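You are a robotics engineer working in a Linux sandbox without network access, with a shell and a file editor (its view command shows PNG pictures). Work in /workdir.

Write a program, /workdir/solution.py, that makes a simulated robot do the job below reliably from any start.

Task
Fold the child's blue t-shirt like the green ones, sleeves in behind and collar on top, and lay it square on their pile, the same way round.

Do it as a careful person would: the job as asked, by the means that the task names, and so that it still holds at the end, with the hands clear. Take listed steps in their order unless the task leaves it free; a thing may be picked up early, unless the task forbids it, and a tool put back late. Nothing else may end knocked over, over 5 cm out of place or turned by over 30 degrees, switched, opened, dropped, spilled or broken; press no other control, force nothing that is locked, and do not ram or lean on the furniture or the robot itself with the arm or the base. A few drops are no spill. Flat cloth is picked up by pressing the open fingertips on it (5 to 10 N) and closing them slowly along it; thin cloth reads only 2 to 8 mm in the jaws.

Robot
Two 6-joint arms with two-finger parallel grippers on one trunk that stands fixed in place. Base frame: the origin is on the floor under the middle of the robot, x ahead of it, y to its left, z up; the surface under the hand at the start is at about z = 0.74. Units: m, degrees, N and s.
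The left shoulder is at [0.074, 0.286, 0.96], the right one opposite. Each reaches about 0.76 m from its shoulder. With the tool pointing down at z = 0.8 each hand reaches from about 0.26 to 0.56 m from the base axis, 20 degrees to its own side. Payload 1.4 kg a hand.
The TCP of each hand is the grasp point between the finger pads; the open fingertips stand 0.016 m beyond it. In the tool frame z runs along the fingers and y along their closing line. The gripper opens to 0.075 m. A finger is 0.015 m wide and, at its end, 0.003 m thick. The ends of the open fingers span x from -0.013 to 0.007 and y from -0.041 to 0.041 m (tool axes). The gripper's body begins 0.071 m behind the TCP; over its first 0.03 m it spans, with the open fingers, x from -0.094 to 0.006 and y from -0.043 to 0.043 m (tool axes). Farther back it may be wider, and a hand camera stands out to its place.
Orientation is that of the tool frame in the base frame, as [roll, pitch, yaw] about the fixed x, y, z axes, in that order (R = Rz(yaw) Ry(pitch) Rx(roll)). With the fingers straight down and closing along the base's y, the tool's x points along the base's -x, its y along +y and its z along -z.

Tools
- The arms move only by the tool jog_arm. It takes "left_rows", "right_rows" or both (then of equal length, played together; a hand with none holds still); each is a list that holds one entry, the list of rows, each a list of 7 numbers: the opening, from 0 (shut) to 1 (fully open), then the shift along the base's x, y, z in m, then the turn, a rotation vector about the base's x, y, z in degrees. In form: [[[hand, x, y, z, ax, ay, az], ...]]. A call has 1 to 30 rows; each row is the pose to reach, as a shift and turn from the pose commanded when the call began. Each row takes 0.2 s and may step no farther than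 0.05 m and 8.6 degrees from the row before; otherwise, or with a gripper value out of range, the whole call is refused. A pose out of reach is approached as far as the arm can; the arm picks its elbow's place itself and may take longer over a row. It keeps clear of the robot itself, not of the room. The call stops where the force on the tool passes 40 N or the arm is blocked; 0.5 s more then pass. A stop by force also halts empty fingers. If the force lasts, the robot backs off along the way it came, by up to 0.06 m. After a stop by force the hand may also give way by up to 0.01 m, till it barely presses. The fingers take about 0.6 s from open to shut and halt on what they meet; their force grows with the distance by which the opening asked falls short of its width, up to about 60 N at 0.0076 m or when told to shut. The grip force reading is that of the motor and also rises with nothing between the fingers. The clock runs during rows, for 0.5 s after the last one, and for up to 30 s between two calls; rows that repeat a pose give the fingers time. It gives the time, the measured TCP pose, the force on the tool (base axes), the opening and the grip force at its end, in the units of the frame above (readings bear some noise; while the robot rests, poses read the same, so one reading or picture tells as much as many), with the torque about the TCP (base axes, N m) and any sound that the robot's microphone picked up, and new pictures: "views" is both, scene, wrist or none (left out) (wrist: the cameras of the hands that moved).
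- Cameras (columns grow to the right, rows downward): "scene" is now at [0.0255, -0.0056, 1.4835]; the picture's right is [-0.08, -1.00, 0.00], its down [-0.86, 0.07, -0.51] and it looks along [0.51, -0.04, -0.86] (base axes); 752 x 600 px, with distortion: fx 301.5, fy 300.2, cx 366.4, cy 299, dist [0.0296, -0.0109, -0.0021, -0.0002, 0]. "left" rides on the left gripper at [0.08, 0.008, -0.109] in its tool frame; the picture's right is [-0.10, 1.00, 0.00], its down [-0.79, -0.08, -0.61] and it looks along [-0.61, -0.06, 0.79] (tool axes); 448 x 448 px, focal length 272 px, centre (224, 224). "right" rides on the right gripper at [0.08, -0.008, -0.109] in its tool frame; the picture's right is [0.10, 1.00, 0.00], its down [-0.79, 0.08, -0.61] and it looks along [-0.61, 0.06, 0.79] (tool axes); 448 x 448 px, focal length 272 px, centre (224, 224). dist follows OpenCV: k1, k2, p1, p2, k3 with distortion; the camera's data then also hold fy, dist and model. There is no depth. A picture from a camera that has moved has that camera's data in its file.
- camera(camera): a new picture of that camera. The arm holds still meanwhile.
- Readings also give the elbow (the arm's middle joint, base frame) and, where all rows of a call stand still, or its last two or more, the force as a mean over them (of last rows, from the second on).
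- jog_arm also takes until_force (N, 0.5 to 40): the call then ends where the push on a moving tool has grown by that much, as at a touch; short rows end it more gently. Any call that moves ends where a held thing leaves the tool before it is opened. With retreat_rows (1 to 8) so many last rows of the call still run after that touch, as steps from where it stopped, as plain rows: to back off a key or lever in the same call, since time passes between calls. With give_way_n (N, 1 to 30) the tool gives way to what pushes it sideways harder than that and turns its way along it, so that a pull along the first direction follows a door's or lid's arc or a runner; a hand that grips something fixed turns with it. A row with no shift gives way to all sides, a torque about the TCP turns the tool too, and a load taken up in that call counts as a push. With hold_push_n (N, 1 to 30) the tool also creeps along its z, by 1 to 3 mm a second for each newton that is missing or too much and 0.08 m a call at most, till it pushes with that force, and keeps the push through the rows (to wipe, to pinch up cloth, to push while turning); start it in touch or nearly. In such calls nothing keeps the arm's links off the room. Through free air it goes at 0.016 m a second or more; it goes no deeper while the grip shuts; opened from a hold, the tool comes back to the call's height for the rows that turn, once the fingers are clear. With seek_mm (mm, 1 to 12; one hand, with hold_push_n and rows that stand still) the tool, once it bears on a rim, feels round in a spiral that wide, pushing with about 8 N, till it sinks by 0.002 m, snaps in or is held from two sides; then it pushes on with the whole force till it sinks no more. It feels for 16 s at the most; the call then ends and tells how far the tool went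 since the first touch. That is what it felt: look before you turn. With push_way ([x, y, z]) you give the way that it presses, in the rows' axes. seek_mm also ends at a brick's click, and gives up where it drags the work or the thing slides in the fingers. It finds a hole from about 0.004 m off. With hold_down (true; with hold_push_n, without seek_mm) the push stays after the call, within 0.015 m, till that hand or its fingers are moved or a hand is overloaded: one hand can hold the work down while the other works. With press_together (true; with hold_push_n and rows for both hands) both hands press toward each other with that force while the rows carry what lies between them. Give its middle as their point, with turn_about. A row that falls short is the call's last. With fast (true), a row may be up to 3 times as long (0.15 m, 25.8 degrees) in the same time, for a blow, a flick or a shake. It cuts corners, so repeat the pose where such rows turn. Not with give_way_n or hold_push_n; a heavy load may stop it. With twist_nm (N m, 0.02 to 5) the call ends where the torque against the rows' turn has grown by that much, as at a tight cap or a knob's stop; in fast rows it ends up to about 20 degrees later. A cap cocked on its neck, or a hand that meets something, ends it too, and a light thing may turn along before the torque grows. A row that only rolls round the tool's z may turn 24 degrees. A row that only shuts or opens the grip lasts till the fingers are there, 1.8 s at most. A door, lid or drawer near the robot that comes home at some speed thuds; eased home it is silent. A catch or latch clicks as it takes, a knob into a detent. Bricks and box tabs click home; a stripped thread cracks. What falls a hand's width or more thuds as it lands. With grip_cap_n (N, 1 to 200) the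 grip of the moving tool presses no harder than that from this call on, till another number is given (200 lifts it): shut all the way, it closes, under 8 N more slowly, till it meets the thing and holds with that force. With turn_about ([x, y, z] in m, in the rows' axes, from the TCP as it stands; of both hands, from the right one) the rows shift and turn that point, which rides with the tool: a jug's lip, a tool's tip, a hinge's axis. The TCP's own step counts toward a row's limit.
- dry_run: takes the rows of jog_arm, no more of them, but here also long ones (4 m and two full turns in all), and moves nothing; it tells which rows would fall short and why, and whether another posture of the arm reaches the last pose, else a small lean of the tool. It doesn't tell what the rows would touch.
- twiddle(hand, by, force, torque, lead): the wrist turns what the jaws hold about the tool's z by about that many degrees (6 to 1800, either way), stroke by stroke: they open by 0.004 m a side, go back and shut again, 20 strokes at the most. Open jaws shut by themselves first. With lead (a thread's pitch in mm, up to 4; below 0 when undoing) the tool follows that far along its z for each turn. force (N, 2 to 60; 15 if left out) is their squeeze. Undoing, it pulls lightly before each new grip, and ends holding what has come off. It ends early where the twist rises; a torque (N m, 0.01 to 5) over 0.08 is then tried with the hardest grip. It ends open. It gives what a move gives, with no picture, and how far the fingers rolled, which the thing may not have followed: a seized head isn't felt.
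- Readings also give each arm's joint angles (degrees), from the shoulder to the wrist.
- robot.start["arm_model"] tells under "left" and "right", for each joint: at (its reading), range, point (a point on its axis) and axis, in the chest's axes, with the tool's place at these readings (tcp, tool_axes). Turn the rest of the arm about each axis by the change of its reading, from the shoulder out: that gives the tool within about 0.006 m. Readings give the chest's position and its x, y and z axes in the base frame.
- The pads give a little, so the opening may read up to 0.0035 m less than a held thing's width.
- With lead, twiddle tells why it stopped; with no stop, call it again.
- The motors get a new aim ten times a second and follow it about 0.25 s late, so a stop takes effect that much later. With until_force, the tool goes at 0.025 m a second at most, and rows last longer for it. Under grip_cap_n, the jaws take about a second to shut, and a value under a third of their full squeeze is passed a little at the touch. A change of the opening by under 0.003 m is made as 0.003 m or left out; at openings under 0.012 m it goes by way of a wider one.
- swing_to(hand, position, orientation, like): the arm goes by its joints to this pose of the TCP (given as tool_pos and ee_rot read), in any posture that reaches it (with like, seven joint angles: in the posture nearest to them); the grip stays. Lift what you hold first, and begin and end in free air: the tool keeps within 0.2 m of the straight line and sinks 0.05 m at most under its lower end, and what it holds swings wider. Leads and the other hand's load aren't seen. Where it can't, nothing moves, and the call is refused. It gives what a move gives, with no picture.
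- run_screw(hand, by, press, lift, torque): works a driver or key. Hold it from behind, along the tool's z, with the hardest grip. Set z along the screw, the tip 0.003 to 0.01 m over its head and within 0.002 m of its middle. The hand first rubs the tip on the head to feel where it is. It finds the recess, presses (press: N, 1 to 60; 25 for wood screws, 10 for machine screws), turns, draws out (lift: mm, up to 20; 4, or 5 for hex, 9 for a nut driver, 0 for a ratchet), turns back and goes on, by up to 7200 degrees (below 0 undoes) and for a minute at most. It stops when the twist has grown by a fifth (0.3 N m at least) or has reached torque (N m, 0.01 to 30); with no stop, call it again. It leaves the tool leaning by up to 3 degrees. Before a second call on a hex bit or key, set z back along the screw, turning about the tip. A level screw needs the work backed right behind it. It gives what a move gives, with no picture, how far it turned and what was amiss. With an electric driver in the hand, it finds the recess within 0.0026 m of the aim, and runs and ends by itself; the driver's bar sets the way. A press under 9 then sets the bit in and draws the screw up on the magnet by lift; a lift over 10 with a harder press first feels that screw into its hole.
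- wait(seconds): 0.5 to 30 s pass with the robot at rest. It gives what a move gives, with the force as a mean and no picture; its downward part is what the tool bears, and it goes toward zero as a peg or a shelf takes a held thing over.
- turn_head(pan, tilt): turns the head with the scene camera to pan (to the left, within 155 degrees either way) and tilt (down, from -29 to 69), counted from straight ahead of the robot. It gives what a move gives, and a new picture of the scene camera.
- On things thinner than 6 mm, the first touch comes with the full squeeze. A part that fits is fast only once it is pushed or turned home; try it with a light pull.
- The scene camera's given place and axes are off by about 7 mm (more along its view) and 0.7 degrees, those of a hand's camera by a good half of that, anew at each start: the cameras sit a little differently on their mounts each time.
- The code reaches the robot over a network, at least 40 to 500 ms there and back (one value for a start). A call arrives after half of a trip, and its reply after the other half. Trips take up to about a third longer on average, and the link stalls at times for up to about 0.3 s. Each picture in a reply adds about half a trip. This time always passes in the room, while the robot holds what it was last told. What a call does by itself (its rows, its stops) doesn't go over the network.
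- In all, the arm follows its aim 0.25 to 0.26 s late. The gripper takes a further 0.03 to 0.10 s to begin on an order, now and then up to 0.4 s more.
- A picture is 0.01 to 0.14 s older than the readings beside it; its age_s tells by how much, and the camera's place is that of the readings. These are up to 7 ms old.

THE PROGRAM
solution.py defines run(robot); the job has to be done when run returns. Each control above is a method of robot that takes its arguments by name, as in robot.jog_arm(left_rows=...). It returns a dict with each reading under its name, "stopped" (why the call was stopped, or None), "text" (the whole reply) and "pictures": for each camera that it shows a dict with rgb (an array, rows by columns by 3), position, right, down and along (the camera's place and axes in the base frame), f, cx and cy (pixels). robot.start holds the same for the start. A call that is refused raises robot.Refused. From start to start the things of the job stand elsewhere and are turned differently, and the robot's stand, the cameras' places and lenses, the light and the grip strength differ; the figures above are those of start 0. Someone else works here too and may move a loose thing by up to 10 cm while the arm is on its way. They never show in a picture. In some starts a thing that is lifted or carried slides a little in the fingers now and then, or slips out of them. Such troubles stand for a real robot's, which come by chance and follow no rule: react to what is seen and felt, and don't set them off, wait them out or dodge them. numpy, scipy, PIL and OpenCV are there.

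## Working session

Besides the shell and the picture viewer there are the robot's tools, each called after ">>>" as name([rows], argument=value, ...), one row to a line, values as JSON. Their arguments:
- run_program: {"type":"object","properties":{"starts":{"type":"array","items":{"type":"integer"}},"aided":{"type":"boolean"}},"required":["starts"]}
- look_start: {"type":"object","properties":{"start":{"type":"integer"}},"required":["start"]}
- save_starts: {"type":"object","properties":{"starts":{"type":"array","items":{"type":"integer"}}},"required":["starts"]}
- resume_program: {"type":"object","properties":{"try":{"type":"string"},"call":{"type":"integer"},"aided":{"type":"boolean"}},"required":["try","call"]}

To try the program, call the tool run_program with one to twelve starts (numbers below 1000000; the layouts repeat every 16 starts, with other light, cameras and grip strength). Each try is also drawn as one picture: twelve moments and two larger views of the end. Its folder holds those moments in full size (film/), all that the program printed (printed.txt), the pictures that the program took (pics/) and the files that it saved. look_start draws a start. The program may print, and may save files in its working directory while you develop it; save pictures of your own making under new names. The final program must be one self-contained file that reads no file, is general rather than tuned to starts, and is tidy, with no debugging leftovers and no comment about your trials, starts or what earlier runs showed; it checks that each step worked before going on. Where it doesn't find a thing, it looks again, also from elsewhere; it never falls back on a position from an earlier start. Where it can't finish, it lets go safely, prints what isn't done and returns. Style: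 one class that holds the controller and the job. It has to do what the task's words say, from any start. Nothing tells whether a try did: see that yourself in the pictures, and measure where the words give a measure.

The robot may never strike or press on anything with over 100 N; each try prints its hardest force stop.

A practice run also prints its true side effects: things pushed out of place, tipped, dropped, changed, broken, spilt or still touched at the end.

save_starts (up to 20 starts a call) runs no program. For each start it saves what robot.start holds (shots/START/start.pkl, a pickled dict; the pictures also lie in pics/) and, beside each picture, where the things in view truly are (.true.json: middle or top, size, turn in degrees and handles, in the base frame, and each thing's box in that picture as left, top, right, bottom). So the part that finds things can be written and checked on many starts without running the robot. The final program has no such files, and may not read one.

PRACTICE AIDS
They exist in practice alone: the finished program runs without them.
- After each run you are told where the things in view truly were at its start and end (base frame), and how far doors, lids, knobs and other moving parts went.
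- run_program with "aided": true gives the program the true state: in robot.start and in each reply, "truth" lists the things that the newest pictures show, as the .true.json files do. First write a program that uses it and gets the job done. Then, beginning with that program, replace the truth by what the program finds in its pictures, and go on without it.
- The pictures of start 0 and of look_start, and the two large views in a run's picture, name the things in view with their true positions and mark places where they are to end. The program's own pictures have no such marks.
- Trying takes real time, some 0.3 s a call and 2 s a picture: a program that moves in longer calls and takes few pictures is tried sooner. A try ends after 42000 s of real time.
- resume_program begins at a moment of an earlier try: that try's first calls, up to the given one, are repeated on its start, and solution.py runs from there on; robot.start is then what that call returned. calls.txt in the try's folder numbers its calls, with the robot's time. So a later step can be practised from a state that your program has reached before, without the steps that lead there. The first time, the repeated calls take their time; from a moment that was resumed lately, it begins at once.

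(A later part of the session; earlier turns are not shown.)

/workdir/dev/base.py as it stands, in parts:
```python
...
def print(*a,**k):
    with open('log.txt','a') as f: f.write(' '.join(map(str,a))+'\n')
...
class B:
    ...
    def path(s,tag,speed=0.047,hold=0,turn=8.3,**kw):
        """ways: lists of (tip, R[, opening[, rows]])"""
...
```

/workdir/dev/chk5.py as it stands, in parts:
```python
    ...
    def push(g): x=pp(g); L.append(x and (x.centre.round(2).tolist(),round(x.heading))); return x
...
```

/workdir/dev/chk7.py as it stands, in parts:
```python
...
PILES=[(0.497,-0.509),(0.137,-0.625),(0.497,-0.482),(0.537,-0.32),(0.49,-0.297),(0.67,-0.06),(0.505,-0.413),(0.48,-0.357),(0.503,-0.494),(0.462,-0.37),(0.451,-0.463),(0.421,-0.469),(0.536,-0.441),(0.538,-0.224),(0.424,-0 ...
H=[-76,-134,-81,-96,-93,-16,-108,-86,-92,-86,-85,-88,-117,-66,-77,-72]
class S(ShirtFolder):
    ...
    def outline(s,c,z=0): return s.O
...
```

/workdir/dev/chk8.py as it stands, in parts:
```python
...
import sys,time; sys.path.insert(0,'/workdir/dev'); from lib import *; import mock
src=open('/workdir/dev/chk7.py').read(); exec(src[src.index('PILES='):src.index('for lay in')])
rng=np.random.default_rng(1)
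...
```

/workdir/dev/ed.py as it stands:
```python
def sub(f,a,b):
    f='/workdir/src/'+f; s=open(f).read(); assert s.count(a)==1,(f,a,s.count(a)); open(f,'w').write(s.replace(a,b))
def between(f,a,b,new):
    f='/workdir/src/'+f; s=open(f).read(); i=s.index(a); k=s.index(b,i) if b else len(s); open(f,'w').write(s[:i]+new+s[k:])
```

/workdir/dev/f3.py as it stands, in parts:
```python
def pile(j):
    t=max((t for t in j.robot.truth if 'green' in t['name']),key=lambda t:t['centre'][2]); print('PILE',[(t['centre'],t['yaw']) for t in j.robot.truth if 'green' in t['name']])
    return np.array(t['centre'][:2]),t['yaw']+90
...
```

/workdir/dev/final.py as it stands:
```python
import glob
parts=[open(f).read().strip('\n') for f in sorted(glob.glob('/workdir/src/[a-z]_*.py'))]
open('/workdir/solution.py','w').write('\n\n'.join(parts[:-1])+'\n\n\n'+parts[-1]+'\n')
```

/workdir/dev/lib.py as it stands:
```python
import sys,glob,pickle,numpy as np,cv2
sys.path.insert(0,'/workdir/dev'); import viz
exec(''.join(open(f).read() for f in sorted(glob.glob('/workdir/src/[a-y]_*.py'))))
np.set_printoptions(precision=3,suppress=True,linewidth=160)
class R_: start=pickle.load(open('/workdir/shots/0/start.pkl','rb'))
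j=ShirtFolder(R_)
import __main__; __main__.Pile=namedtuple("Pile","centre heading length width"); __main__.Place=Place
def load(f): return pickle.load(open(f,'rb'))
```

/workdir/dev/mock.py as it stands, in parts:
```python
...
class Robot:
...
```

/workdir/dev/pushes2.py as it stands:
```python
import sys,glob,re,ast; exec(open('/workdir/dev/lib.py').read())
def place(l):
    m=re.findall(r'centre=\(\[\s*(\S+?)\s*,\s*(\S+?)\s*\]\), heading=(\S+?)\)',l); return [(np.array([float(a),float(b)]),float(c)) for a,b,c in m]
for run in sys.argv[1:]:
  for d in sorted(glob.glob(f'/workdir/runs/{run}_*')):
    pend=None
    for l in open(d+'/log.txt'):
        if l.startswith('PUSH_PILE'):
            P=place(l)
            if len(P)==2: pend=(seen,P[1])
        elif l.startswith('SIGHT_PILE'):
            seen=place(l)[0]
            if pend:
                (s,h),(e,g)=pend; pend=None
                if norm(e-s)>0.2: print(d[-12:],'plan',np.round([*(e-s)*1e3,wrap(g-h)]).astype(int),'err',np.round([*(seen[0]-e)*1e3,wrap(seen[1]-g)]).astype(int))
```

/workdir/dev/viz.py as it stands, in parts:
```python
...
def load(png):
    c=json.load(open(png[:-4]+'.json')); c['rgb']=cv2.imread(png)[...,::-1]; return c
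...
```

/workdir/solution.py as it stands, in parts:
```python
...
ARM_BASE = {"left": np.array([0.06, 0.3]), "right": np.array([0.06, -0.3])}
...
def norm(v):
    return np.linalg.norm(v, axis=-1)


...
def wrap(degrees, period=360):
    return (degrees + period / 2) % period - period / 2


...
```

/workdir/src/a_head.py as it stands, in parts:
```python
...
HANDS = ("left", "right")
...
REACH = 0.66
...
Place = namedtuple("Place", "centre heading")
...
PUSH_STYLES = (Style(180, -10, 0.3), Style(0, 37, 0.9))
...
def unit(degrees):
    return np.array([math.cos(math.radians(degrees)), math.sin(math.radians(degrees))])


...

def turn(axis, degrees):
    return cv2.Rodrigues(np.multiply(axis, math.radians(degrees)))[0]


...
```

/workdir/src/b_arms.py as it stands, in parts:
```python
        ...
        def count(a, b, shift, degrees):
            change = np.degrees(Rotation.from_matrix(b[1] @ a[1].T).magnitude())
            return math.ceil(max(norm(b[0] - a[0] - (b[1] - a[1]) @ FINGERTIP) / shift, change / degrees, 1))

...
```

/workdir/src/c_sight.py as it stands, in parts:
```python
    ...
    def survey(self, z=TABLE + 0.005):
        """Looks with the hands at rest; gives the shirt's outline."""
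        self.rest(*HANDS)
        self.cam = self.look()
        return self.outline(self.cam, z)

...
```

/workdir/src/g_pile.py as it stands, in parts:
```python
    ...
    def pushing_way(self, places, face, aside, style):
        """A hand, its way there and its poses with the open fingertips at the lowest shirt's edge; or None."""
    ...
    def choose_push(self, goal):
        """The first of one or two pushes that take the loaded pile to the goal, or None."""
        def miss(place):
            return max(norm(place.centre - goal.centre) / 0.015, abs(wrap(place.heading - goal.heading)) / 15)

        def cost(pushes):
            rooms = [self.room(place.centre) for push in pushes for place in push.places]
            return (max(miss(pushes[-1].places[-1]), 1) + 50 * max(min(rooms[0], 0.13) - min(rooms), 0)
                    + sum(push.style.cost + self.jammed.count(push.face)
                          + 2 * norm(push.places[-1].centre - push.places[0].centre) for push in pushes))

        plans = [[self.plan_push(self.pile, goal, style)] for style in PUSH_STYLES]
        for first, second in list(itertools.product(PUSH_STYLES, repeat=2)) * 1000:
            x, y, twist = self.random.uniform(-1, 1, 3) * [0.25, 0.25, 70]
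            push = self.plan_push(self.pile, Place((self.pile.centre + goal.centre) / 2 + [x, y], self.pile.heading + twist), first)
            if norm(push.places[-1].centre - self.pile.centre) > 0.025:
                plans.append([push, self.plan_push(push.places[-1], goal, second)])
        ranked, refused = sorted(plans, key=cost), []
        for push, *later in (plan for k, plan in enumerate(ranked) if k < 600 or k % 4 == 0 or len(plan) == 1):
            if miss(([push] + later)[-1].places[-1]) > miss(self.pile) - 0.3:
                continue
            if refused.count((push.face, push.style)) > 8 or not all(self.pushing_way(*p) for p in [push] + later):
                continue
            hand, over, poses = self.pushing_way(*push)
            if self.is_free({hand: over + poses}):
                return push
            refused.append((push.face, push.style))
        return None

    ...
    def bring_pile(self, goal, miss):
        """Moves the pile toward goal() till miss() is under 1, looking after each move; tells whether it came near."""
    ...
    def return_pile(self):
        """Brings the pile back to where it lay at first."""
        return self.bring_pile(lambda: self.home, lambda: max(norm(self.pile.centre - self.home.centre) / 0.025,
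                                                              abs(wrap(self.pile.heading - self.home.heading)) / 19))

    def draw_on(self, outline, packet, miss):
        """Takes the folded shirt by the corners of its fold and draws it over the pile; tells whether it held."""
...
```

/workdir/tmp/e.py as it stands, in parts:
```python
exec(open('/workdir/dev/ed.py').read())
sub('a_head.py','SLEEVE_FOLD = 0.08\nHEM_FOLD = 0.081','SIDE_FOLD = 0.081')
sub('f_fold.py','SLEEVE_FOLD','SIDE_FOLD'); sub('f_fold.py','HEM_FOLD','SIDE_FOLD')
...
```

```bash
cd /workdir; cat src/c_sight.py src/d_fit.py
```

```text
    # ---------------------------------------------------------------- seeing

    @staticmethod
    def corrected(cam, error):
        """The camera shifted and turned by the error, which is given in its own axes."""
        frame = np.array([cam["right"], cam["down"], cam["along"]])
        right, down, along = Rotation.from_rotvec(error[3:]).as_matrix() @ frame
        return dict(cam, position=cam["position"] + error[:3] @ frame, right=right, down=down, along=along)

    def balanced(self, cam):
        """The picture without the colour cast that the first one showed; glare stays white."""
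        rgb = cam["rgb"].astype(np.float32)
        if self.cast is None:
            self.cast = np.median((rgb + 1) / (rgb[..., 1:2] + 1), axis=(0, 1)) / WARM_GREY
        return dict(cam, rgb=np.minimum(rgb / self.cast, 255 / self.cast.max()).round().astype(np.uint8))

    def look(self):
        return self.balanced(self.corrected(self.robot.camera(camera="scene")["pictures"]["scene"], self.camera_error))

    @staticmethod
    def channels(cam):
        return np.moveaxis(cv2.GaussianBlur(cam["rgb"].astype(np.float32), (0, 0), 0.7), 2, 0)

    def blue(self, cam):
        r, g, b = self.channels(cam)
        return (b - r > np.minimum(0.12 * (b + r) + 3, 24)) & (b > g)

    def green(self, cam):
        r, g, b = self.channels(cam)
        mask = (g - r > 0.07 * (g + r) + 2) & (g - b > 0.07 * (g + b) + 2)
        return cv2.morphologyEx(mask.astype(np.uint8), cv2.MORPH_OPEN, np.ones((3, 3), np.uint8)) > 0

    @staticmethod
    def behind_plate(cam, points):
        """Which places on the table the robot's mounting plate hides."""
        eye = np.asarray(cam["position"])
        crossing = eye[:2] + (points - eye[:2]) * (eye[2] - PLATE[2]) / (eye[2] - TABLE)
        return (np.abs(crossing) < PLATE[:2] + 0.015).all(axis=-1)

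    @staticmethod
    def contour(mask):
        """The border of the largest patch in pixels, or None."""
        found, _ = cv2.findContours(mask.astype(np.uint8), cv2.RETR_EXTERNAL, cv2.CHAIN_APPROX_NONE)
        largest = max(found, key=cv2.contourArea, default=None)
        return largest[:, 0] if largest is not None and cv2.contourArea(largest) > 300 else None

    def outline(self, cam, z=TABLE + 0.005):
        border = self.contour(self.blue(cam))
        return None if border is None else on_plane(cam, border, z)

    @staticmethod
    def grid(centre, heading, size, cell):
        along, across = np.meshgrid(*(np.arange(s / 2, -s / 2, -cell) for s in size), indexing="ij")
        return centre + along[..., None] * unit(heading) + across[..., None] * unit(heading + 90)

    def top_view(self, cam, centre, heading, size, z, cell=0.002):
        """The picture as seen from above, with the heading up; size is (length, width)."""
        ground = self.grid(centre, heading, size, cell)
        pixels = project(cam, np.dstack([ground, np.full(ground.shape[:2], z)])).astype(np.float32)
        return cv2.remap(np.ascontiguousarray(cam["rgb"]), pixels[..., 0], pixels[..., 1],
                         cv2.INTER_CUBIC).astype(np.float32)

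    @staticmethod
    def rectangle(points):
        """Centre, heading of the long side, length and width of the rectangle that most points lie on."""
        centre, size, heading = cv2.minAreaRect(points.astype(np.float32))

        def misfit(x):
            local = np.abs((points - x[:2]) @ axes(x[2]))
            return (local - x[3:] / 2).max(axis=1)

        x = least_squares(misfit, [*centre, heading, *size], loss="cauchy", f_scale=0.003,
                          x_scale=[0.01, 0.01, 3, 0.01, 0.01]).x
        if x[3] < x[4]:
            x[2:] = x[2] + 90, x[4], x[3]
        return x[:2], wrap(x[2], 180), x[3], x[4]

    @staticmethod
    def extent(points, heading):
        """Centre, length and width of the box round the points, with half a pixel added on every side."""
        low, high = (points @ axes(heading)).min(axis=0), (points @ axes(heading)).max(axis=0)
        return axes(heading) @ (low + high) / 2, *(high - low + 0.004)

    def find_table(self, cam, inside):
        """The table's near edge as (inward heading, distance from the origin), sought on this side of a point inside.

        Unlike a shadow's border, it shows as a thin line of a warmer colour and as a sharp step in brightness.
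        Where no edge shows, the mounting plate hides it.
        """
        cell, hidden = 0.004, PLATE[0] + 0.05
        lines = [(0.035, 0.0, hidden)]
        for heading in np.arange(-70, 70.1, 0.5):
            window = inside - unit(heading) * 0.26, heading, (0.4, 0.8)
            red, _, blue = np.log(self.top_view(cam, *window, TABLE, cell) + 10).transpose(2, 0, 1)
            warmth, step, ground = red - blue, red[:-2] - red[2:], self.grid(*window, cell)[3:-3]
            rim = np.clip(warmth[3:-3] - np.maximum(warmth[:-6], warmth[6:]), -0.15, 0.15)
            sharp = np.clip(step[2:-2] - np.abs(step[:-4]) - np.abs(step[4:]), 0, 0.2)
            seen = ~self.behind_plate(cam, ground)
            strengths = ((rim + 0.3 * sharp) * seen).sum(axis=1) / np.maximum(seen.sum(axis=1), 120)
            lines += [(strength, heading, distance) for strength, distance in zip(strengths, ground[:, 0] @ unit(heading))
                      if distance > hidden]
        return max(lines)[1:]

    def find_pile(self, cam, expected=None):
        """The place of the green shirts, or None: a box that covers all the green and none of the bare table."""
        green = self.green(cam)
        patches, _ = cv2.findContours(green.astype(np.uint8), cv2.RETR_EXTERNAL, cv2.CHAIN_APPROX_NONE)
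        patches = [patch[:, 0] for patch in patches
                   if len(patch) > (20 if expected else 100) and norm(on_plane(cam, patch, TABLE)).max() < 1.1]
        if not patches:
            return None
        seen = np.concatenate(patches)
        seen = seen[np.linspace(0, len(seen) - 1, 120).astype(int)]
        cloth = cv2.morphologyEx((green | self.blue(cam)).astype(np.uint8), cv2.MORPH_CLOSE, np.ones((5, 5), np.uint8))
        plate = project(cam, PLATE * [[1, 1, 1], [1, -1, 1], [0, -1, 1], [0, 1, 1]])
        cv2.fillPoly(cloth, [plate.astype(np.int32)], 1)
        bare = cv2.distanceTransform(1 - cloth, cv2.DIST_L2, 5)
        ring = self.resample(np.array([[1, 1], [1, -1], [-1, -1], [-1, 1]]) * PILE_BOX / 2, 60)

        def misfit(x):
            rim = x[:2] + (ring - SETBACK) @ axes(x[2]).T
            pixels = project(cam, [at(p, z) for z in (TABLE + 0.016, PILE_TOP - 0.008) for p in rim])
            hull = cv2.convexHull(pixels.astype(np.float32))
            return np.r_[[max(0, -cv2.pointPolygonTest(hull, pixel, True)) for pixel in seen.tolist()],
                         map_coordinates(bare, pixels.T[::-1], order=1, mode="nearest")]

        def slope(x):
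            return np.transpose([(misfit(x + d) - misfit(x - d)) / (2 * d.sum()) for d in np.diag([0.001, 0.001, 0.3])])

        def fit(centre, heading):
            return least_squares(misfit, [*centre, heading], slope, loss="soft_l1", f_scale=1.5, x_scale=[0.01, 0.01, 3])

        centre, _, heading = cv2.minAreaRect(on_plane(cam, seen, TABLE + 0.03).astype(np.float32))
        if expected and self.is_loaded(cam, expected):
            stayed, moved = fit(*expected), fit(centre, expected.heading + wrap(heading - expected.heading, 90))
            x = stayed.x if stayed.cost < moved.cost + 30 else moved.x
            return Place(x[:2], wrap(x[2] + 1.5))
        options = []
        for found, back in itertools.product((fit(centre, heading), fit(centre, heading + 90)), (0, 1)):
            place = Place(found.x[:2] - 0.012 * back * unit(found.x[2]), wrap(found.x[2] + 180 * back + 1.5))
            as_expected = unit(place.heading) @ unit(expected.heading) if expected else 0
            options.append((self.collar(cam, place) - 0.2 * math.log(found.cost + 50) + 0.1 * as_expected, place))
        return max(options, key=lambda option: option[0])[1]

    def collar(self, cam, place):
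        """How clearly the dark arc of a collar shows where a pile at that place would have it."""
        view = self.top_view(cam, place.centre + 0.07 * unit(place.heading), place.heading, (0.09, 0.13), PILE_TOP - 0.01)
        arc = cv2.ellipse(np.zeros((16, 41), np.float32), (20, -14), (28, 22), 0, 0, 180, -1, 7)
        on_cloth = cv2.matchTemplate(np.float32(self.green({"rgb": view})), np.ones_like(arc), cv2.TM_CCORR) / arc.size
        match = cv2.matchTemplate(np.log(np.maximum(view[..., 1], 1)), arc, cv2.TM_CCOEFF_NORMED)
        return (match * on_cloth).max()

    def is_loaded(self, cam, place):
        """Whether the blue shirt lies on a pile at that place."""
        return self.blue({"rgb": self.top_view(cam, *place, PILE_BOX - 0.06, PILE_TOP)}).mean() > 0.2

    def survey(self, z=TABLE + 0.005):
        """Looks with the hands at rest; gives the shirt's outline."""
        self.rest(*HANDS)
        self.cam = self.look()
        return self.outline(self.cam, z)

    def has_moved(self, colour):
        """Whether the colour now shows where it did not at the last survey."""
        before = cv2.dilate(colour(self.cam).astype(np.uint8), np.ones((9, 9), np.uint8))
        return np.count_nonzero(colour(self.look()) & (before == 0)) > 250

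    def shows_print(self, cam):
        """Whether there is a light picture within the blue."""
        blue = self.blue(cam)
        border = self.contour(blue)
        if border is None:
            return False
        inner = cv2.erode(cv2.fillPoly(np.zeros(blue.shape, np.uint8), [border], 1), np.ones((5, 5), np.uint8)) > 0
        red = self.channels(cam)[0]
        return np.count_nonzero(inner & ~blue & (red > 1.5 * np.median(red[blue]))) > 40

    @staticmethod
    def pointing(cam, tip, frame):
        """The fingertips' pixel and the way that they point in the picture."""
        way = project(cam, tip) - project(cam, tip - 0.04 * frame[:, 2])
        return project(cam, tip), way / norm(way)

    def stands_out(self, hand, tip, frame):
        """Whether the camera would see the fingertips well ahead of the rest of the hand."""
        pixel, way = self.pointing(self.cam, tip, frame)
        balls = np.r_[self.balls(hand, tip, frame)[2:], np.c_[tip + (BODY_CORNERS - FINGERTIP) @ frame.T, [0.008] * 4]]
        offsets = (project(self.cam, balls[:, :3]) - pixel) * norm(tip - self.cam["position"]) / self.cam["f"]
        return ((norm(offsets) > balls[:, 3] + 0.09) | (offsets @ way < -balls[:, 3] - 0.004)).all()

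    def find_fingertips(self, cam, hand):
        """The shut fingertips' foremost point in the tool frame and its pixel, or None; the last survey is the backdrop."""
        tip, frame = self.pose(hand)
        expected, way = self.pointing(cam, tip, frame)
        grid = np.stack(np.meshgrid(*(c + np.arange(-24, 24.1, 0.25) for c in expected)), -1).astype(np.float32)
        ratio = cam["rgb"].max(axis=2).astype(np.float32) / np.maximum(self.cam["rgb"].max(axis=2), 1)
        shade = cv2.remap(ratio, grid[..., 0], grid[..., 1], cv2.INTER_LINEAR)
        dark, light = np.percentile(shade, [2, 70])
        mask = (shade < (dark + light) / 2) & (norm(grid - expected) < 24)
        count, labels = cv2.connectedComponents(mask.astype(np.uint8))
        if count < 2 or dark > 0.6 * light:
            return None
        shank = norm(grid - expected + 12 * way) < 12
        pixels = grid[labels == max(range(1, count), key=lambda k: np.count_nonzero(shank & (labels == k)))]
        corner = np.clip((project(cam, tip + 0.006 * frame[:, 0]) - expected) @ way, -1, 1)
        point = np.array([0.001 + 0.004 * corner, -0.002 * SIDE[hand], -0.004])
        return point, pixels[pixels @ way > (pixels @ way).max() - 1.5].mean(axis=0)

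    def show_hand(self, hand):
        """Shows the fingertips to the scene camera before a plain backdrop; gives poses, points and pixels."""
        level = self.cam["rgb"].max(axis=2)
        plain = (level > 0.55 * np.median(level)) & ~self.blue(self.cam) & ~self.green(self.cam)
        plain = cv2.erode(plain.astype(np.uint8), np.ones((25, 25), np.uint8))
        shifts, seen = sorted(np.mgrid[-8:9, -8:9].reshape(2, -1).T * 0.025, key=norm), []
        for x, y, heading, lean in POSTURES:
            for tip in (at(shift + [x, y * SIDE[hand]], 0.85) for shift in shifts):
                if tip[0] < 0.27 or not map_coordinates(plain, project(self.cam, tip)[::-1, None], order=0)[0]:
                    continue
                pose = tip, self.leant(hand, tip, tool(heading * SIDE[hand], lean))
                way = {hand: [(*pose, 0.0), (*pose, 0.0, 2)]}
                if self.slack(hand, *pose) > 3 and self.stands_out(hand, *pose) and self.is_free(way):
                    if self.move(way) and (found := self.find_fingertips(self.look(), hand)):
                        seen.append((self.pose(hand), *found))
                    break
        self.rest(hand)
        return seen

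    def calibrate(self):
        """Fits the scene camera's mounting error and the errors of the joints' readings."""
        seen = {hand: self.show_hand(hand) for hand in HANDS}

        def misfit(x):
            self.camera_error, self.joint_error = x[:6], dict(zip(HANDS, x[6:].reshape(2, 6)))
            cam = self.corrected(self.cam, x[:6])
            parts = [x / ([0.007, 0.007, 0.014] + [0.01] * 3 + [3, 3, 5, 8, 4, 4] * 2)]
            for hand in HANDS:
                for pose, point, pixel in seen[hand]:
                    tip, frame = self.converted(hand, pose, 1)
                    parts.append(project(cam, tip + frame @ point) - pixel)
                for tip in (at(ARM_BASE[hand] + [reach, 0], TABLE) for reach in (0.32, 0.42)):
                    parts.append((self.converted(hand, (tip, tool()), 1)[0] - tip) / [0.008, 0.008, 0.0015])
            return np.concatenate(parts)

        x = np.zeros(18)
        for loss in ("soft_l1", "cauchy"):
            x = least_squares(misfit, x, loss=loss, f_scale=2, x_scale=[0.01] * 6 + [1] * 12).x
        misfit(x)
        self.aim = {hand: self.converted(hand, self.aim[hand], 1) for hand in HANDS}
    # ---------------------------------------------------------------- reading the shirt's outline

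    @staticmethod
    def resample(outline, count):
        ring = np.r_[outline, outline[:1]]
        walked = np.r_[0, np.cumsum(norm(np.diff(ring, axis=0)))]
        marks = np.linspace(0, walked[-1], count, endpoint=False)
        return np.c_[np.interp(marks, walked, ring[:, 0]), np.interp(marks, walked, ring[:, 1])]

    @staticmethod
    def distance_field(polygon, cell=0.004, reach=0.6):
        """A function that tells how far points (complex numbers) lie outside the polygon; negative inside."""
        origin, size = polygon.mean(axis=0) - reach, int(2 * reach / cell)
        corners = np.round((polygon - origin) / cell * 16).astype(np.int32)
        mask = cv2.fillPoly(np.zeros((size, size), np.uint8), [corners], 1, shift=4)
        field = (cv2.distanceTransform(1 - mask, cv2.DIST_L2, 5) - cv2.distanceTransform(mask, cv2.DIST_L2, 5)
                 + mask) * np.float32(cell)
        shift = np.complex64(complex(*(origin - cell / 2)))

        def distance(points):
            index = (points - shift) * np.float32(1 / cell)
            return field[np.clip(index.imag, 0, size - 1).astype(np.int32),
                         np.clip(index.real, 0, size - 1).astype(np.int32)]
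        return distance

    def explain(self, outline, folds):
        """Ways in which the pattern, folded so many times, could give the outline: costs and landmarks, best first.

        A guess holds the pattern's place, turn and shrinking, and each fold's direction and offset from the hull.
        """
        middle = outline.mean(axis=0)
        rim = (self.resample(outline - middle, 60) @ [1, 1j]).astype(np.complex64)
        in_pattern, in_outline = self.distance_field(PATTERN), self.distance_field(outline - middle)
        marks = (PATTERN @ [1, 1j]).astype(np.complex64)
        directions = np.exp(1j * np.radians(np.arange(360)))
        support = (((outline - middle) @ [1, 1j])[:, None] / directions).real.max(axis=0).astype(np.float32)

        def judge(x):
            place, spin = x[:, :1] + 1j * x[:, 1:2], np.exp(1j * x[:, 2:3])
            long, wide = 1 - np.abs(x[:, 3:4]), 1 - np.abs(x[:, 4:5])
            lines = [(np.exp(1j * x[:, k:k + 1]), x[:, k + 1:k + 2] + support[
                np.round(np.degrees(x[:, k:k + 1])).astype(int) % 360]) for k in range(5, 5 + 2 * folds, 2)]

            def outside(points, lines):
                if not lines:
                    local = (points - place) * spin.conj()
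                    return in_pattern(local.real / long + 1j * (local.imag / wide))
                normal, offset = lines[-1]
                beyond = (points * normal.conj()).real - offset
                return np.maximum(beyond, np.minimum(outside(points, lines[:-1]),
                                                     outside(points - 2 * beyond * normal, lines[:-1])))

            found = place + spin * (marks.real * long + 1j * (marks.imag * wide))
            for normal, offset in lines:
                found = found - 2 * np.maximum((found * normal.conj()).real - offset, 0) * normal
            cost = (np.log1p((outside(rim, lines) / 0.008) ** 2).mean(axis=1)
                    + 0.3 * np.log1p((np.maximum(in_outline(found), 0) / 0.01) ** 2).mean(axis=1)
                    + 0.1 * ((x[:, 3] / 0.08) ** 2 + (x[:, 4] / 0.14) ** 2) + FOLD_COST * folds)
            return cost, found

        random = np.random.default_rng(0)
        count = (1500, 6000, 14000, 14000)[folds]
        hull = cv2.convexHull(outline.astype(np.float32))[:, 0] @ [1, 1j]
        sides = np.roll(hull, -1) - hull
        x = np.zeros((count, 5 + 2 * folds), np.float32)
        x[:, :2] = random.normal(0, 0.06 if folds else 0.02, (count, 2))
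        x[:, 2] = random.uniform(0, 2 * np.pi, count)
        x[:, 5::2] = random.choice(np.angle(sides / 1j), (count, folds), p=np.abs(sides) / np.abs(sides).sum())
        spread = np.array([0.02, 0.02, 0.12, 0.03, 0.04] + [0.08, 0.005] * folds, np.float32)
        cost = judge(x)[0]
        for keep, rounds, size in ((count // 4, 8, 1.2), (count // 12, 25, 0.8), (200, 60, 0.5), (60, 120, 0.2)):
            best = np.argsort(cost)[:keep]
            x, cost = x[best], cost[best]
            for _ in range(rounds):
                step = random.standard_normal(x.shape, np.float32) * (random.random(x.shape) < 0.5)
                trial = x + step * spread * np.float32(size)
                new = judge(trial)[0]
                x[new < cost], cost = trial[new < cost], np.minimum(new, cost)
        cost, found = judge(x[np.argsort(cost)])
        return cost, np.dstack([found.real, found.imag]) + middle

    def guesses(self, outline):
        """Weights and landmarks of the likely ways in which the shirt lies, best first."""
        cost, marks = (np.concatenate(part) for part in zip(*(self.explain(outline, folds) for folds in range(4))))
        best = np.argsort(cost)[:80]
        weights = np.exp((cost.min() - cost[best]) / 0.05)
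        return weights / weights.sum(), marks[best]

    def corners(self, outline):
        """The outline's outward corners, each with the bearing in which it points."""
        ring = self.resample(outline, int(cv2.arcLength(outline.astype(np.float32), True) / 0.004))
        behind, ahead = np.roll(ring, 7, axis=0), np.roll(ring, -7, axis=0)
        chord, bulge = ahead - behind, ring - (ahead + behind) / 2
        outward = np.c_[chord[:, 1], -chord[:, 0]] * np.sign(cv2.contourArea(ring.astype(np.float32), True))
        height = (bulge * outward).sum(axis=1) / np.maximum(norm(chord), 1e-6)
        found = []
        for k in np.argsort(-height):
            if height[k] > 0.005 and all(norm(ring[k] - p) > 0.035 for p, _ in found):
                found.append((ring[k], bearing(outward[k])))
        return found

    def holds_to_try(self, outline, afresh, whim):
        """Pairs of corners to hang the shirt from, best first, each with the chance that it is the hem.

        To hang it afresh, the corners that were last let go of are left out. The whim shuffles their order.
        """
        worth = np.zeros((len(PATTERN), len(PATTERN)))
        for first, second, value in ((HEM, NECK + SLEEVE + CUFF, 0.2), (NECK, SLEEVE + CUFF, 0.3),
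                                     ([1, 2], [4, 7, 8], 0.5), ([7, 8], [5], 0.5), ([4], [5], 1.0)):
            worth[np.ix_(first, second)] = worth[np.ix_(second, first)] = value
        weights, marks = self.guesses(outline)
        weights = weights * np.clip((cv2.contourArea(outline.astype(np.float32)) - 0.035) / 0.03, 0, 1)
        corners, pairs = self.corners(outline), []
        there = [np.exp(-(norm(marks - p) / 0.045) ** 2) for p, _ in corners]
        for (a, at_a), (b, at_b) in itertools.combinations(zip(corners, there), 2):
            span = norm(a[0] - b[0])
            both = at_a[:, :, None] * at_b[:, None, :]
            hem = weights @ np.maximum(both[:, 4, 5], both[:, 5, 4])
            value = weights @ (both * worth).max(axis=(1, 2)) + 0.5 * span + self.random.normal(0, whim)
            again = [min(norm(p - q) for q in self.released.values()) < 0.06 for p, _ in (a, b)]
            far = any(min(norm(p - base) for base in ARM_BASE.values()) > REACH + 0.025 for p, _ in (a, b))
            if span > 0.09 and not (afresh and any(again)):
                pairs.append((value - 0.25 * (all(again) and hem < 0.5) - 0.6 * far * hem, hem, (a, b)))
        return [pair[1:] for pair in sorted(pairs, key=lambda pair: -pair[0])]

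    def fit_flat(self, outline, whole_sleeves):
        """Neck and heading of the shirt lying flat with its collar near, and its flaw: under 1 if smooth and whole."""
        start = PATTERN - [PATTERN[0, 0], 0]
        edge = np.roll(start, -1, axis=0) - start

        def misfit(x, points):
            along, across = ((points - x[:2]) @ axes(x[2])).T
            offset = np.c_[along / (1 + x[3]), (across - x[5] * along) / (1 + x[4])][:, None] - start
            share = np.clip((offset * edge).sum(axis=2) / norm(edge) ** 2, 0, 1)
            return np.r_[norm(offset - share[..., None] * edge).min(axis=1), 0.1 * x[3:]]

        def fit(points, centre, heading):
            return least_squares(misfit, [*centre, heading, 0, 0, 0], loss="cauchy", f_scale=0.005,
                                 x_scale=[0.01, 0.01, 3, 0.03, 0.03, 0.05], args=[points])

        rim, middle = self.resample(outline, 400), self.extent(outline, self.heading)[0]
        whole = min((fit(rim[::2], middle + axes(self.heading) @ [-0.21, across], self.heading + twist)
                     for twist in (-10, 10) for across in (-0.02, 0.02)), key=lambda result: result.cost).x
        neck = fit(rim[np.argsort(norm(rim - whole[:2]))[:44]], whole[:2], whole[2]).x[:2]
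        heading = bearing(whole[:2] + axes(whole[2]) @ [0.33, 0.33 * whole[5]] - neck)
        body = np.log(self.top_view(self.cam, whole[:2] + 0.21 * unit(heading), heading, (0.3, 0.2), TABLE).sum(axis=2) + 1)
        wrinkles = np.abs(cv2.GaussianBlur(body, (0, 0), 1.5) - cv2.GaussianBlur(body, (0, 0), 6)).mean()
        stray = np.mean(misfit(whole, rim)[:-3] > 0.012)
        hidden = PATTERN[:, 1].max() - min(((rim - neck) @ unit(heading + 90 * side)).max() for side in (1, -1))
        return neck, heading, max(wrinkles / 0.028, stray / 0.2, -whole[3] / 0.055, -whole[4] / 0.05,
                                  norm(neck - whole[:2]) / 0.025, norm(neck - self.origin) / 0.07,
                                  whole_sleeves * hidden / 0.025)
```

```bash
cd /workdir; cp -r src src_067b; cat dev/chk7.py; cat dev/ed.py; python dev/pushes2.py 060 061 062 063 064 065 067 2>/dev/null | awk '{s=$1; sub(/.*start/,"",s); if (s%16==5) print}'
```

```text
"""kinematic check of every motion with made-up outlines"""
import sys,time; sys.path.insert(0,'/workdir/dev'); from lib import *; import mock
PILES=[(0.497,-0.509),(0.137,-0.625),(0.497,-0.482),(0.537,-0.32),(0.49,-0.297),(0.67,-0.06),(0.505,-0.413),(0.48,-0.357),(0.503,-0.494),(0.462,-0.37),(0.451,-0.463),(0.421,-0.469),(0.536,-0.441),(0.538,-0.224),(0.424,-0.464),(0.498,-0.471)]
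H=[-76,-134,-81,-96,-93,-16,-108,-86,-92,-86,-85,-88,-117,-66,-77,-72]
class S(ShirtFolder):
    O=None; top=False
    def has_moved(s,c): return False
    def find_pile(s,c,e=None): return e
    def follow_cargo(s,e): return e
    def choose_push(s,g): r=super().choose_push(g); print('   ',r and (r.face,r.style,round(r.aside,3),s.pushing_way(*r)[0])); return r
    def outline(s,c,z=0): return s.O
    def plan_hold(s,a,b): return super().plan_hold(s.O if s.real else np.array([[0.1,-.5],[.9,-.5],[.9,.5],[.1,.5]]),a,b)
    def is_loaded(s,c,p): return s.top
    def move(s,ways,step=0.044,**k):
        rows=s.rows(ways,step); c=min(s.clearance(r) for r in rows); sl=min(s.slack(h,*r[h][:2]) for r in rows for h in r)
        if c<0 or sl<-1: print('   BAD',[sys._getframe(k).f_code.co_name for k in(1,2,3)],round(c,3),round(sl),[(h,v[0].round(2)) for h,v in min(rows,key=s.clearance if c<0 else lambda r:min(s.slack(h,*r[h][:2]) for h in r)).items()])
        return super().move(ways,step)
    def slide_pile(s,*a): r=super().slide_pile(*a); print('   slide',a[1:],r and (r.centre,round(r.heading))); return r
    def push_pile(s,*a): t=time.time(); r=super().push_pile(*a); print('   push',r and (r.centre,round(r.heading)),round(time.time()-t,1)); return r
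mock.base.slack=lambda *a:0
for lay in map(int,sys.argv[1:]):
    pic=load([f for f in sorted(glob.glob('/workdir/runs/0[45][026]_*/p001*')) if int(f.split('start')[1].split('/')[0])%16==lay][-1])
    r=mock.Robot(0,lambda s,c:pic); s=S(r); s.O=j.outline(pic); s.survey(); s.table=j.find_table(pic,s.O.mean(axis=0)); s.choose_workplace()
    s.home=s.pile=Place(np.array(PILES[lay]),H[lay]+90.); print('LAYOUT',lay,s.origin,s.heading); print(' park',s.park_pile()); s.survey()
    s.O=s.resample(np.array([s.spot(*p) for p in ((0.19,0.094),(0.41,0.094),(0.41,-0.094),(0.19,-0.094))]),400); print(' stack',s.stack(s.heading))
    s.top=True; print(' return',s.return_pile(),s.home,round(r.st['t']))
def sub(f,a,b):
    f='/workdir/src/'+f; s=open(f).read(); assert s.count(a)==1,(f,a,s.count(a)); open(f,'w').write(s.replace(a,b))
def between(f,a,b,new):
    f='/workdir/src/'+f; s=open(f).read(); i=s.index(a); k=s.index(b,i) if b else len(s); open(f,'w').write(s[:i]+new+s[k:])
060_start309 plan [ 80 249  41] err [-3  6 -1]
060_start325 plan [ 121 -273   66] err [14 41 12]
065_start341 plan [ 86 265  26] err [18  2 -3]
065_start341 plan [102 296  35] err [15 -4  0]
067_start373 plan [ 203 -112   -9] err [-46  51   5]
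067_start389 plan [ 91 252  32] err [19 -5 -4]
```

```bash
cd /workdir; cat > tmp/f9.py <<'E'
import sys,time; sys.path.insert(0,'/workdir/dev'); from lib import *; import mock
src=open('/workdir/dev/chk7.py').read(); exec(src[src.index('PILES='):src.index('for lay in')])
pic=load(sorted(glob.glob('/workdir/runs/0[45][026]_*/p001*'))[-1])
r=mock.Robot(0,lambda s,c:pic); s=S(r); s.O=j.outline(pic); s.survey()
for lay in range(16):
    h=Place(np.array(PILES[lay]),H[lay]+90.)
    print(lay,[[ (w[0][0] if (w:=s.pushing_way([Place(h.centre-0.03*unit(h.heading+90*f),h.heading),h],f,0,st)) else '-') for st in PUSH_STYLES] for f in range(4)])
E
python tmp/f9.py; for d in runs/06[0-7]_*; do s=${d##*start}; if [ $((s%16)) = 5 ] && [ -f $d/log.txt ]; then echo $d; grep -E "^(PUSH_PILE|END|MISPL)" $d/log.txt | cut -c1-220; fi; done
```

```text
0 [['r', 'r'], ['-', '-'], ['-', '-'], ['r', 'r']]
1 [['-', '-'], ['r', '-'], ['r', '-'], ['r', 'r']]
2 [['-', 'r'], ['-', '-'], ['-', '-'], ['r', 'r']]
3 [['-', 'r'], ['r', '-'], ['-', '-'], ['r', '-']]
4 [['-', 'r'], ['r', '-'], ['-', '-'], ['r', '-']]
5 [['r', 'r'], ['-', '-'], ['-', '-'], ['-', 'l']]
6 [['-', 'r'], ['r', '-'], ['-', '-'], ['r', '-']]
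7 [['-', 'r'], ['r', '-'], ['-', '-'], ['r', 'r']]
8 [['-', 'r'], ['-', '-'], ['-', '-'], ['r', 'r']]
9 [['-', '-'], ['r', '-'], ['-', '-'], ['r', 'r']]
10 [['-', 'r'], ['r', '-'], ['-', '-'], ['r', 'r']]
11 [['-', 'r'], ['r', '-'], ['-', '-'], ['r', 'r']]
12 [['-', 'r'], ['r', 'r'], ['-', '-'], ['-', '-']]
13 [['-', 'r'], ['-', '-'], ['-', '-'], ['r', 'l']]
14 [['r', 'r'], ['r', '-'], ['-', '-'], ['r', 'r']]
15 [['r', 'r'], ['-', '-'], ['-', '-'], ['r', 'r']]
runs/060_start309
MISPLACEMENT  0.8953754282417979
PUSH_PILE [Place(centre=([0.518, 0.6  ]), heading=-20.28)] Place(centre=([0.519, 0.565]), heading=-2.166)
PUSH_PILE [Place(centre=([0.516, 0.601]), heading=-20.28)] Place(centre=([0.516, 0.601]), heading=-6.280)
runs/060_start325
MISPLACEMENT  0.6283566869372625
PUSH_PILE [Place(centre=([ 0.667, -0.052]), heading=73.117)] Place(centre=([0.548, 0.266]), heading=-4.442)
PUSH_PILE [Place(centre=([ 0.667, -0.052]), heading=73.117)] Place(centre=([0.551, 0.219]), heading=-7.740)
PUSH_PILE [Place(centre=([ 0.667, -0.052]), heading=73.117)] Place(centre=([ 0.667, -0.052]), heading=59.117)
PUSH_PILE [Place(centre=([ 0.667, -0.052]), heading=73.117)] None
PUSH_PILE [Place(centre=([ 0.667, -0.052]), heading=73.117)] None
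PUSH_PILE [Place(centre=([ 0.667, -0.052]), heading=73.117)] None
PUSH_PILE [Place(centre=([ 0.667, -0.052]), heading=73.117)] None
PUSH_PILE [Place(centre=([ 0.667, -0.052]), heading=73.117)] None
MISPLACEMENT  1.3728447899361007
PUSH_PILE [Place(centre=([ 0.667, -0.052]), heading=73.117)] None
PUSH_PILE [Place(centre=([ 0.667, -0.052]), heading=73.117)] None
PUSH_PILE [Place(centre=([ 0.667, -0.052]), heading=73.117)] None
PUSH_PILE [Place(centre=([ 0.667, -0.052]), heading=73.117)] None
PUSH_PILE [Place(centre=([ 0.667, -0.052]), heading=73.117)] None
PUSH_PILE [Place(centre=([ 0.667, -0.052]), heading=73.117)] None
PUSH_PILE [Place(centre=([ 0.667, -0.052]), heading=73.117)] None
PUSH_PILE [Place(centre=([ 0.667, -0.052]), heading=73.117)] None
END Place(centre=([ 0.679, -0.011]), heading=73.117) Place(centre=([ 0.667, -0.052]), heading=73.117)
MISPLACEMENT  1.3693665213621748
runs/065_start341
MISPLACEMENT  0.8976095563920061
PUSH_PILE [Place(centre=([0.504, 0.605]), heading=-20.28)] Place(centre=([0.408, 0.344]), heading=-35.164)
PUSH_PILE [Place(centre=([0.506, 0.605]), heading=-20.28)] Place(centre=([0.506, 0.605]), heading=-9.928)
MISPLACEMENT  1.3711040798296554
PUSH_PILE [Place(centre=([0.509, 0.604]), heading=-20.28)] Place(centre=([0.526, 0.598]), heading=-6.280)
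runs/065_start357
MISPLACEMENT  0.2954394690907449
PUSH_PILE [Place(centre=([ 0.666, -0.051]), heading=74.442)] Place(centre=([0.546, 0.25 ]), heading=-4.440)
PUSH_PILE [Place(centre=([ 0.666, -0.051]), heading=74.442)] Place(centre=([0.557, 0.177]), heading=3.081)
PUSH_PILE [Place(centre=([ 0.666, -0.051]), heading=74.442)] Place(centre=([0.577, 0.049]), heading=32.262)
PUSH_PILE [Place(centre=([ 0.666, -0.051]), heading=74.442)] Place(centre=([ 0.679, -0.039]), heading=60.442)
PUSH_PILE [Place(centre=([ 0.666, -0.051]), heading=74.442)] None
PUSH_PILE [Place(centre=([ 0.666, -0.051]), heading=74.442)] None
PUSH_PILE [Place(centre=([ 0.666, -0.051]), heading=74.442)] None
PUSH_PILE [Place(centre=([ 0.666, -0.051]), heading=74.442)] None
PUSH_PILE [Place(centre=([ 0.666, -0.051]), heading=74.442)] None
PUSH_PILE [Place(centre=([ 0.666, -0.051]), heading=74.442)] None
PUSH_PILE [Place(centre=([ 0.666, -0.051]), heading=74.442)] None
PUSH_PILE [Place(centre=([ 0.666, -0.051]), heading=74.442)] None
END Place(centre=([ 0.679, -0.021]), heading=69.442) Place(centre=([ 0.666, -0.051]), heading=74.442)
MISPLACEMENT  0.7149237695611163
runs/067_start373
MISPLACEMENT  0.43337575666427014
PUSH_PILE [Place(centre=([ 0.666, -0.049]), heading=75.941)] Place(centre=([0.396, 0.155]), heading=18.072)
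PUSH_PILE [Place(centre=([ 0.666, -0.049]), heading=75.941)] Place(centre=([0.436, 0.084]), heading=43.504)
PUSH_PILE [Place(centre=([ 0.666, -0.049]), heading=75.941)] Place(centre=([0.481, 0.076]), heading=66.704)
PUSH_PILE [Place(centre=([ 0.666, -0.049]), heading=75.941)] Place(centre=([ 0.673, -0.037]), heading=61.941)
PUSH_PILE [Place(centre=([ 0.666, -0.049]), heading=75.941)] None
PUSH_PILE [Place(centre=([ 0.666, -0.049]), heading=75.941)] None
PUSH_PILE [Place(centre=([ 0.666, -0.049]), heading=75.941)] None
PUSH_PILE [Place(centre=([ 0.666, -0.049]), heading=75.941)] None
PUSH_PILE [Place(centre=([ 0.666, -0.049]), heading=75.941)] None
PUSH_PILE [Place(centre=([ 0.666, -0.049]), heading=75.941)] None
PUSH_PILE [Place(centre=([ 0.666, -0.049]), heading=75.941)] None
PUSH_PILE [Place(centre=([ 0.666, -0.049]), heading=75.941)] None
PUSH_PILE [Place(centre=([ 0.666, -0.049]), heading=75.941)] None
PUSH_PILE [Place(centre=([ 0.666, -0.049]), heading=75.941)] None
PUSH_PILE [Place(centre=([ 0.666, -0.049]), heading=75.941)] None
PUSH_PILE [Place(centre=([ 0.666, -0.049]), heading=75.941)] None
END Place(centre=([0.627, 0.013]), heading=66.941) Place(centre=([ 0.666, -0.049]), heading=75.941)
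MISPLACEMENT  0.6514911132676557
runs/067_start389
MISPLACEMENT  1.1871820010340255
PUSH_PILE [Place(centre=([0.506, 0.604]), heading=-20.28)] Place(centre=([0.421, 0.356]), heading=-39.975)
PUSH_PILE [Place(centre=([0.519, 0.6  ]), heading=-20.28)] Place(centre=([0.519, 0.6  ]), heading=-9.001)
```

```bash
cd /workdir; python - <<'E'
exec(open('dev/ed.py').read())
between('g_pile.py','    def return_pile(self):','    def draw_on(','''    def return_pile(self):
        """Brings the pile back to where it lay at first. Far out, only its near end can be pushed, so the aim errs that way."""
        def goal():
            centre, heading = self.home
            far = min(norm(centre - base) for base in ARM_BASE.values()) > 0.6
            return Place(centre - far * math.copysign(0.018, centre @ unit(heading)) * unit(heading), heading)

        def miss():
            return max(norm(self.pile.centre - self.home.centre) / 0.025, abs(wrap(self.pile.heading - self.home.heading)) / 19)

        return self.bring_pile(goal, miss)

''')
E
python dev/chk7.py 1 5 12 2>&1 | tail -50; python dev/chk8.py 5 8; python dev/final.py; python -c "import ast;ast.parse(open('/workdir/solution.py').read())"; wc solution.py
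```

```text
LAYOUT 1 [ 0.322 -0.35 ] 27.300000000000004
 park True
   slide () (array([ 0.351, -0.335]), 27)
   BAD ['carry', 'draw_on', 'stack'] -0.0 4 [('left', array([ 0.24, -0.31,  0.82])), ('right', array([ 0.3 , -0.44,  0.82]))]
   BAD ['let_go', 'draw_on', 'stack'] -0.0 4 [('left', array([ 0.24, -0.3 ,  0.8 ])), ('right', array([ 0.31, -0.47,  0.8 ]))]
 stack True
    (2, Style(facing=180, lean=-10, cost=0.3), np.float64(0.044), 'right')
   push (array([ 0.308, -0.35 ]), 8) 1.0
    (3, Style(facing=180, lean=-10, cost=0.3), np.float64(0.051), 'right')
   push (array([ 0.268, -0.514]), -25) 1.0
    (3, Style(facing=180, lean=-10, cost=0.3), np.float64(0.048), 'right')
   push (array([ 0.144, -0.632]), -58) 1.1
 return True Place(centre=array([ 0.137, -0.625]), heading=-44.0) 119
LAYOUT 5 [0.314 0.27 ] -21.060000000000002
   slide () (array([0.628, 0.434]), 59)
   slide () (array([0.538, 0.602]), -21)
 park True
   slide () (array([0.346, 0.258]), -21)
   BAD ['let_go', 'draw_on', 'stack'] -0.0 17 [('left', array([0.29, 0.38, 0.8 ])), ('right', array([0.22, 0.2 , 0.8 ]))]
 stack True
    (3, Style(facing=180, lean=-10, cost=0.3), np.float64(-0.056), 'left')
   push (array([0.354, 0.133]), 19) 2.8
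    (1, Style(facing=180, lean=-10, cost=0.3), np.float64(-0.056), 'left')
   push (array([0.333, 0.171]), 29) 3.8
    (3, Style(facing=0, lean=37, cost=0.9), np.float64(-0.027), 'left')
   BAD ['push_pile', 'push_pile', 'bring_pile'] -0.0 12 [('left', array([0.24, 0.27, 0.82]))]
   push (array([ 0.665, -0.077]), 67) 3.9
 return True Place(centre=array([ 0.67, -0.06]), heading=74.0) 123
LAYOUT 12 [ 0.29 -0.  ] 0.0
 park True
   slide () (array([0.324, 0.   ]), 0)
 stack True
    (3, Style(facing=180, lean=-10, cost=0.3), np.float64(-0.056), 'right')
   push (array([ 0.352, -0.097]), 23) 1.0
    (3, Style(facing=180, lean=-10, cost=0.3), np.float64(-0.056), 'right')
   push (array([ 0.4  , -0.152]), 49) 1.1
    (3, Style(facing=180, lean=-10, cost=0.3), np.float64(0.032), 'right')
   push (array([ 0.503, -0.281]), 18) 1.0
    (3, Style(facing=180, lean=-10, cost=0.3), np.float64(0.032), 'right')
   push (array([ 0.524, -0.443]), -13) 1.0
 return True Place(centre=array([ 0.536, -0.441]), heading=-27.0) 123
False 85 -7 [None, None, None, None, None, None, None, None] 50
True 17 -10 [(3, 180, 'l'), (1, 180, 'l'), (3, 0, 'l')] 9
True 13 -9 [(3, 180, 'l'), (1, 180, 'l'), (3, 180, 'l'), (3, 0, 'l')] 11
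True 29 -6 [(3, 180, 'l'), (1, 180, 'l'), (3, 0, 'l'), (3, 180, 'r'), (3, 0, 'l')] 11
True 12 -22 [(3, 180, 'l'), (1, 180, 'l'), (3, 0, 'l'), (3, 0, 'l')] 11
   BAD ['push_pile', 'push_pile', 'bring_pile'] -0.0 20 [('left', array([0.26, 0.03, 0.82]))]
   BAD ['push_pile', 'push_pile', 'bring_pile'] -0.007 18 [('left', array([0.26, 0.03, 0.75]))]
True 23 -14 [(3, 180, 'l'), (0, 180, 'l'), (0, 180, 'l'), (3, 0, 'l')] 9
True 25 -7 [(3, 180, 'l'), (1, 180, 'l'), (3, 0, 'l'), (3, 0, 'l')] 14
   BAD ['push_pile', 'push_pile', 'bring_pile'] -0.0 3 [('left', array([0.26, 0.36, 0.79]))]
False 31 -97 [(0, 0, 'l'), (0, 0, 'l'), None, None, None, None, None, None] 33
 1552 10808 87129 solution.py
```

```bash
cd /workdir; grep -n "reach" src/*.py | grep -v '"""' | cut -c1-170
```

```text
src/b_arms.py:168:            short = re.search(r"out of reach.*?row (\d+)", self.reading["text"])
src/c_sight.py:240:                for tip in (at(ARM_BASE[hand] + [reach, 0], TABLE) for reach in (0.32, 0.42)):
src/d_fit.py:11:    def distance_field(polygon, cell=0.004, reach=0.6):
src/d_fit.py:13:        origin, size = polygon.mean(axis=0) - reach, int(2 * reach / cell)
src/f_fold.py:4:    def farthest(self, outline, neck, heading, way, reach):
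src/f_fold.py:7:        local = local[(self.room(outline) > 0.015) & (local[:, 0] > reach[0]) & (local[:, 0] < reach[1])]
src/f_fold.py:94:        reach = (outline - neck) @ along
src/f_fold.py:95:        hem = self.extent(outline[reach > reach.max() - 0.08], heading)[0] + 0.04 * along
src/g_pile.py:60:        reach = np.minimum(*(norm(centres - ARM_BASE[hand]) for hand in HANDS))
src/g_pile.py:61:        trouble = np.maximum.reduce([min(0.1, self.room(goal.centre)) - self.room(centres), reach - 0.63, 0.24 - reach])
src/g_pile.py:171:        A long curve ends half way, for a look. Friction holds the hand up while the arm reaches out, so its height
src/g_pile.py:181:        lift, reached = 0.002, self.pile
src/g_pile.py:188:            lift, reached = lift + end[2] - self.tip(hand)[2], place
src/g_pile.py:191:        return reached
```

```bash
cd /workdir; python - <<'E'
exec(open('dev/ed.py').read())
sub('a_head.py','''def turn(axis, degrees):''','''def from_arms(p):
    """How far a place lies from the nearer arm's base."""
    return np.minimum(*(norm(p - base) for base in ARM_BASE.values()))


def turn(axis, degrees):''')
sub('g_pile.py','reach = np.minimum(*(norm(centres - ARM_BASE[hand]) for hand in HANDS))','reach = from_arms(centres)')
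sub('g_pile.py','''            far = min(norm(centre - base) for base in ARM_BASE.values()) > 0.6
            return Place(centre - far * math.copysign(0.018, centre @ unit(heading)) * unit(heading), heading)
''','''            short = math.copysign(0.018, centre @ unit(heading)) if from_arms(centre) > 0.6 else 0
            return Place(centre - short * unit(heading), heading)
''')
sub('d_fit.py','any(min(norm(p - base) for base in ARM_BASE.values()) > REACH + 0.025 for p, _ in (a, b))','any(from_arms(p) > REACH + 0.025 for p, _ in (a, b))')
sub('g_pile.py','''        def cost(pushes):
''','''        def helps(place):
            stranded = from_arms(place.centre) > 0.53 > from_arms(self.pile.centre) and miss(place) > 2.2
            return miss(place) < miss(self.pile) - 0.3 and not stranded

        def cost(pushes):
''')
sub('g_pile.py','''            if miss(([push] + later)[-1].places[-1]) > miss(self.pile) - 0.3:
                continue
            if refused.count((push.face, push.style)) > 8 or not all(self.pushing_way(*p) for p in [push] + later):
                continue
''','''            if (refused.count((push.face, push.style)) > 8 or not helps([push, *later][-1].places[-1])
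                    or not all(self.pushing_way(*p) for p in [push, *later])):
                continue
''')
E
python dev/chk8.py 5 20 | grep -v BAD
```

```text
False 85 -7 [None, None, None, None, None, None, None, None] 50
True 17 -10 [(3, 180, 'l'), (1, 180, 'l'), (3, 0, 'l')] 8
True 13 -9 [(3, 180, 'l'), (1, 180, 'l'), (3, 180, 'l'), (3, 0, 'l')] 11
True 29 -6 [(3, 180, 'l'), (1, 180, 'l'), (3, 0, 'l'), (3, 180, 'r'), (3, 0, 'l')] 11
True 12 -22 [(3, 180, 'l'), (1, 180, 'l'), (3, 0, 'l'), (3, 0, 'l')] 11
True 23 -14 [(3, 180, 'l'), (0, 180, 'l'), (0, 180, 'l'), (3, 0, 'l')] 9
True 25 -15 [(3, 180, 'l'), (1, 180, 'l'), (1, 180, 'l'), (3, 0, 'l')] 13
False 132 -121 [(0, 0, 'l'), (0, 0, 'l'), (0, 180, 'r'), None, None, None, None, None] 16
True 21 -20 [(3, 180, 'l'), (1, 180, 'l'), (1, 180, 'l'), (1, 180, 'l'), (3, 180, 'l'), (3, 0, 'l')] 24
True 17 -9 [(3, 180, 'l'), (1, 180, 'l'), (1, 180, 'l'), (1, 180, 'l'), (3, 0, 'l'), (1, 180, 'l'), (3, 0, 'l')] 26
True 12 -13 [(3, 180, 'l'), (3, 0, 'l'), (0, 180, 'l'), (3, 0, 'l')] 8
True 24 -13 [(3, 180, 'l'), (3, 180, 'r'), (3, 180, 'r')] 6
True 10 -8 [(3, 180, 'l'), (0, 180, 'l'), (3, 0, 'l')] 7
True 13 -19 [(3, 180, 'l'), (1, 180, 'l'), (1, 180, 'l'), (3, 0, 'l'), (3, 180, 'r')] 14
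True 8 -5 [(3, 180, 'l'), (0, 180, 'l'), (3, 0, 'l'), (3, 0, 'l')] 9
True 20 -4 [(3, 180, 'l'), (0, 180, 'l'), (3, 0, 'l')] 8
True 20 -12 [(3, 180, 'l'), (1, 180, 'l'), (1, 0, 'r'), (1, 180, 'l'), (3, 0, 'l'), (3, 180, 'r'), (3, 0, 'l')] 24
True 17 -21 [(3, 180, 'l'), (3, 0, 'l'), (3, 180, 'r')] 5
True 20 -13 [(3, 180, 'l'), (1, 180, 'l'), (3, 0, 'l')] 8
True 13 -11 [(0, 180, 'l'), (0, 0, 'l'), (3, 180, 'l'), (1, 180, 'r'), (1, 180, 'r'), (3, 0, 'l'), (3, 0, 'l'), (0, 0, 'r')] 18
```

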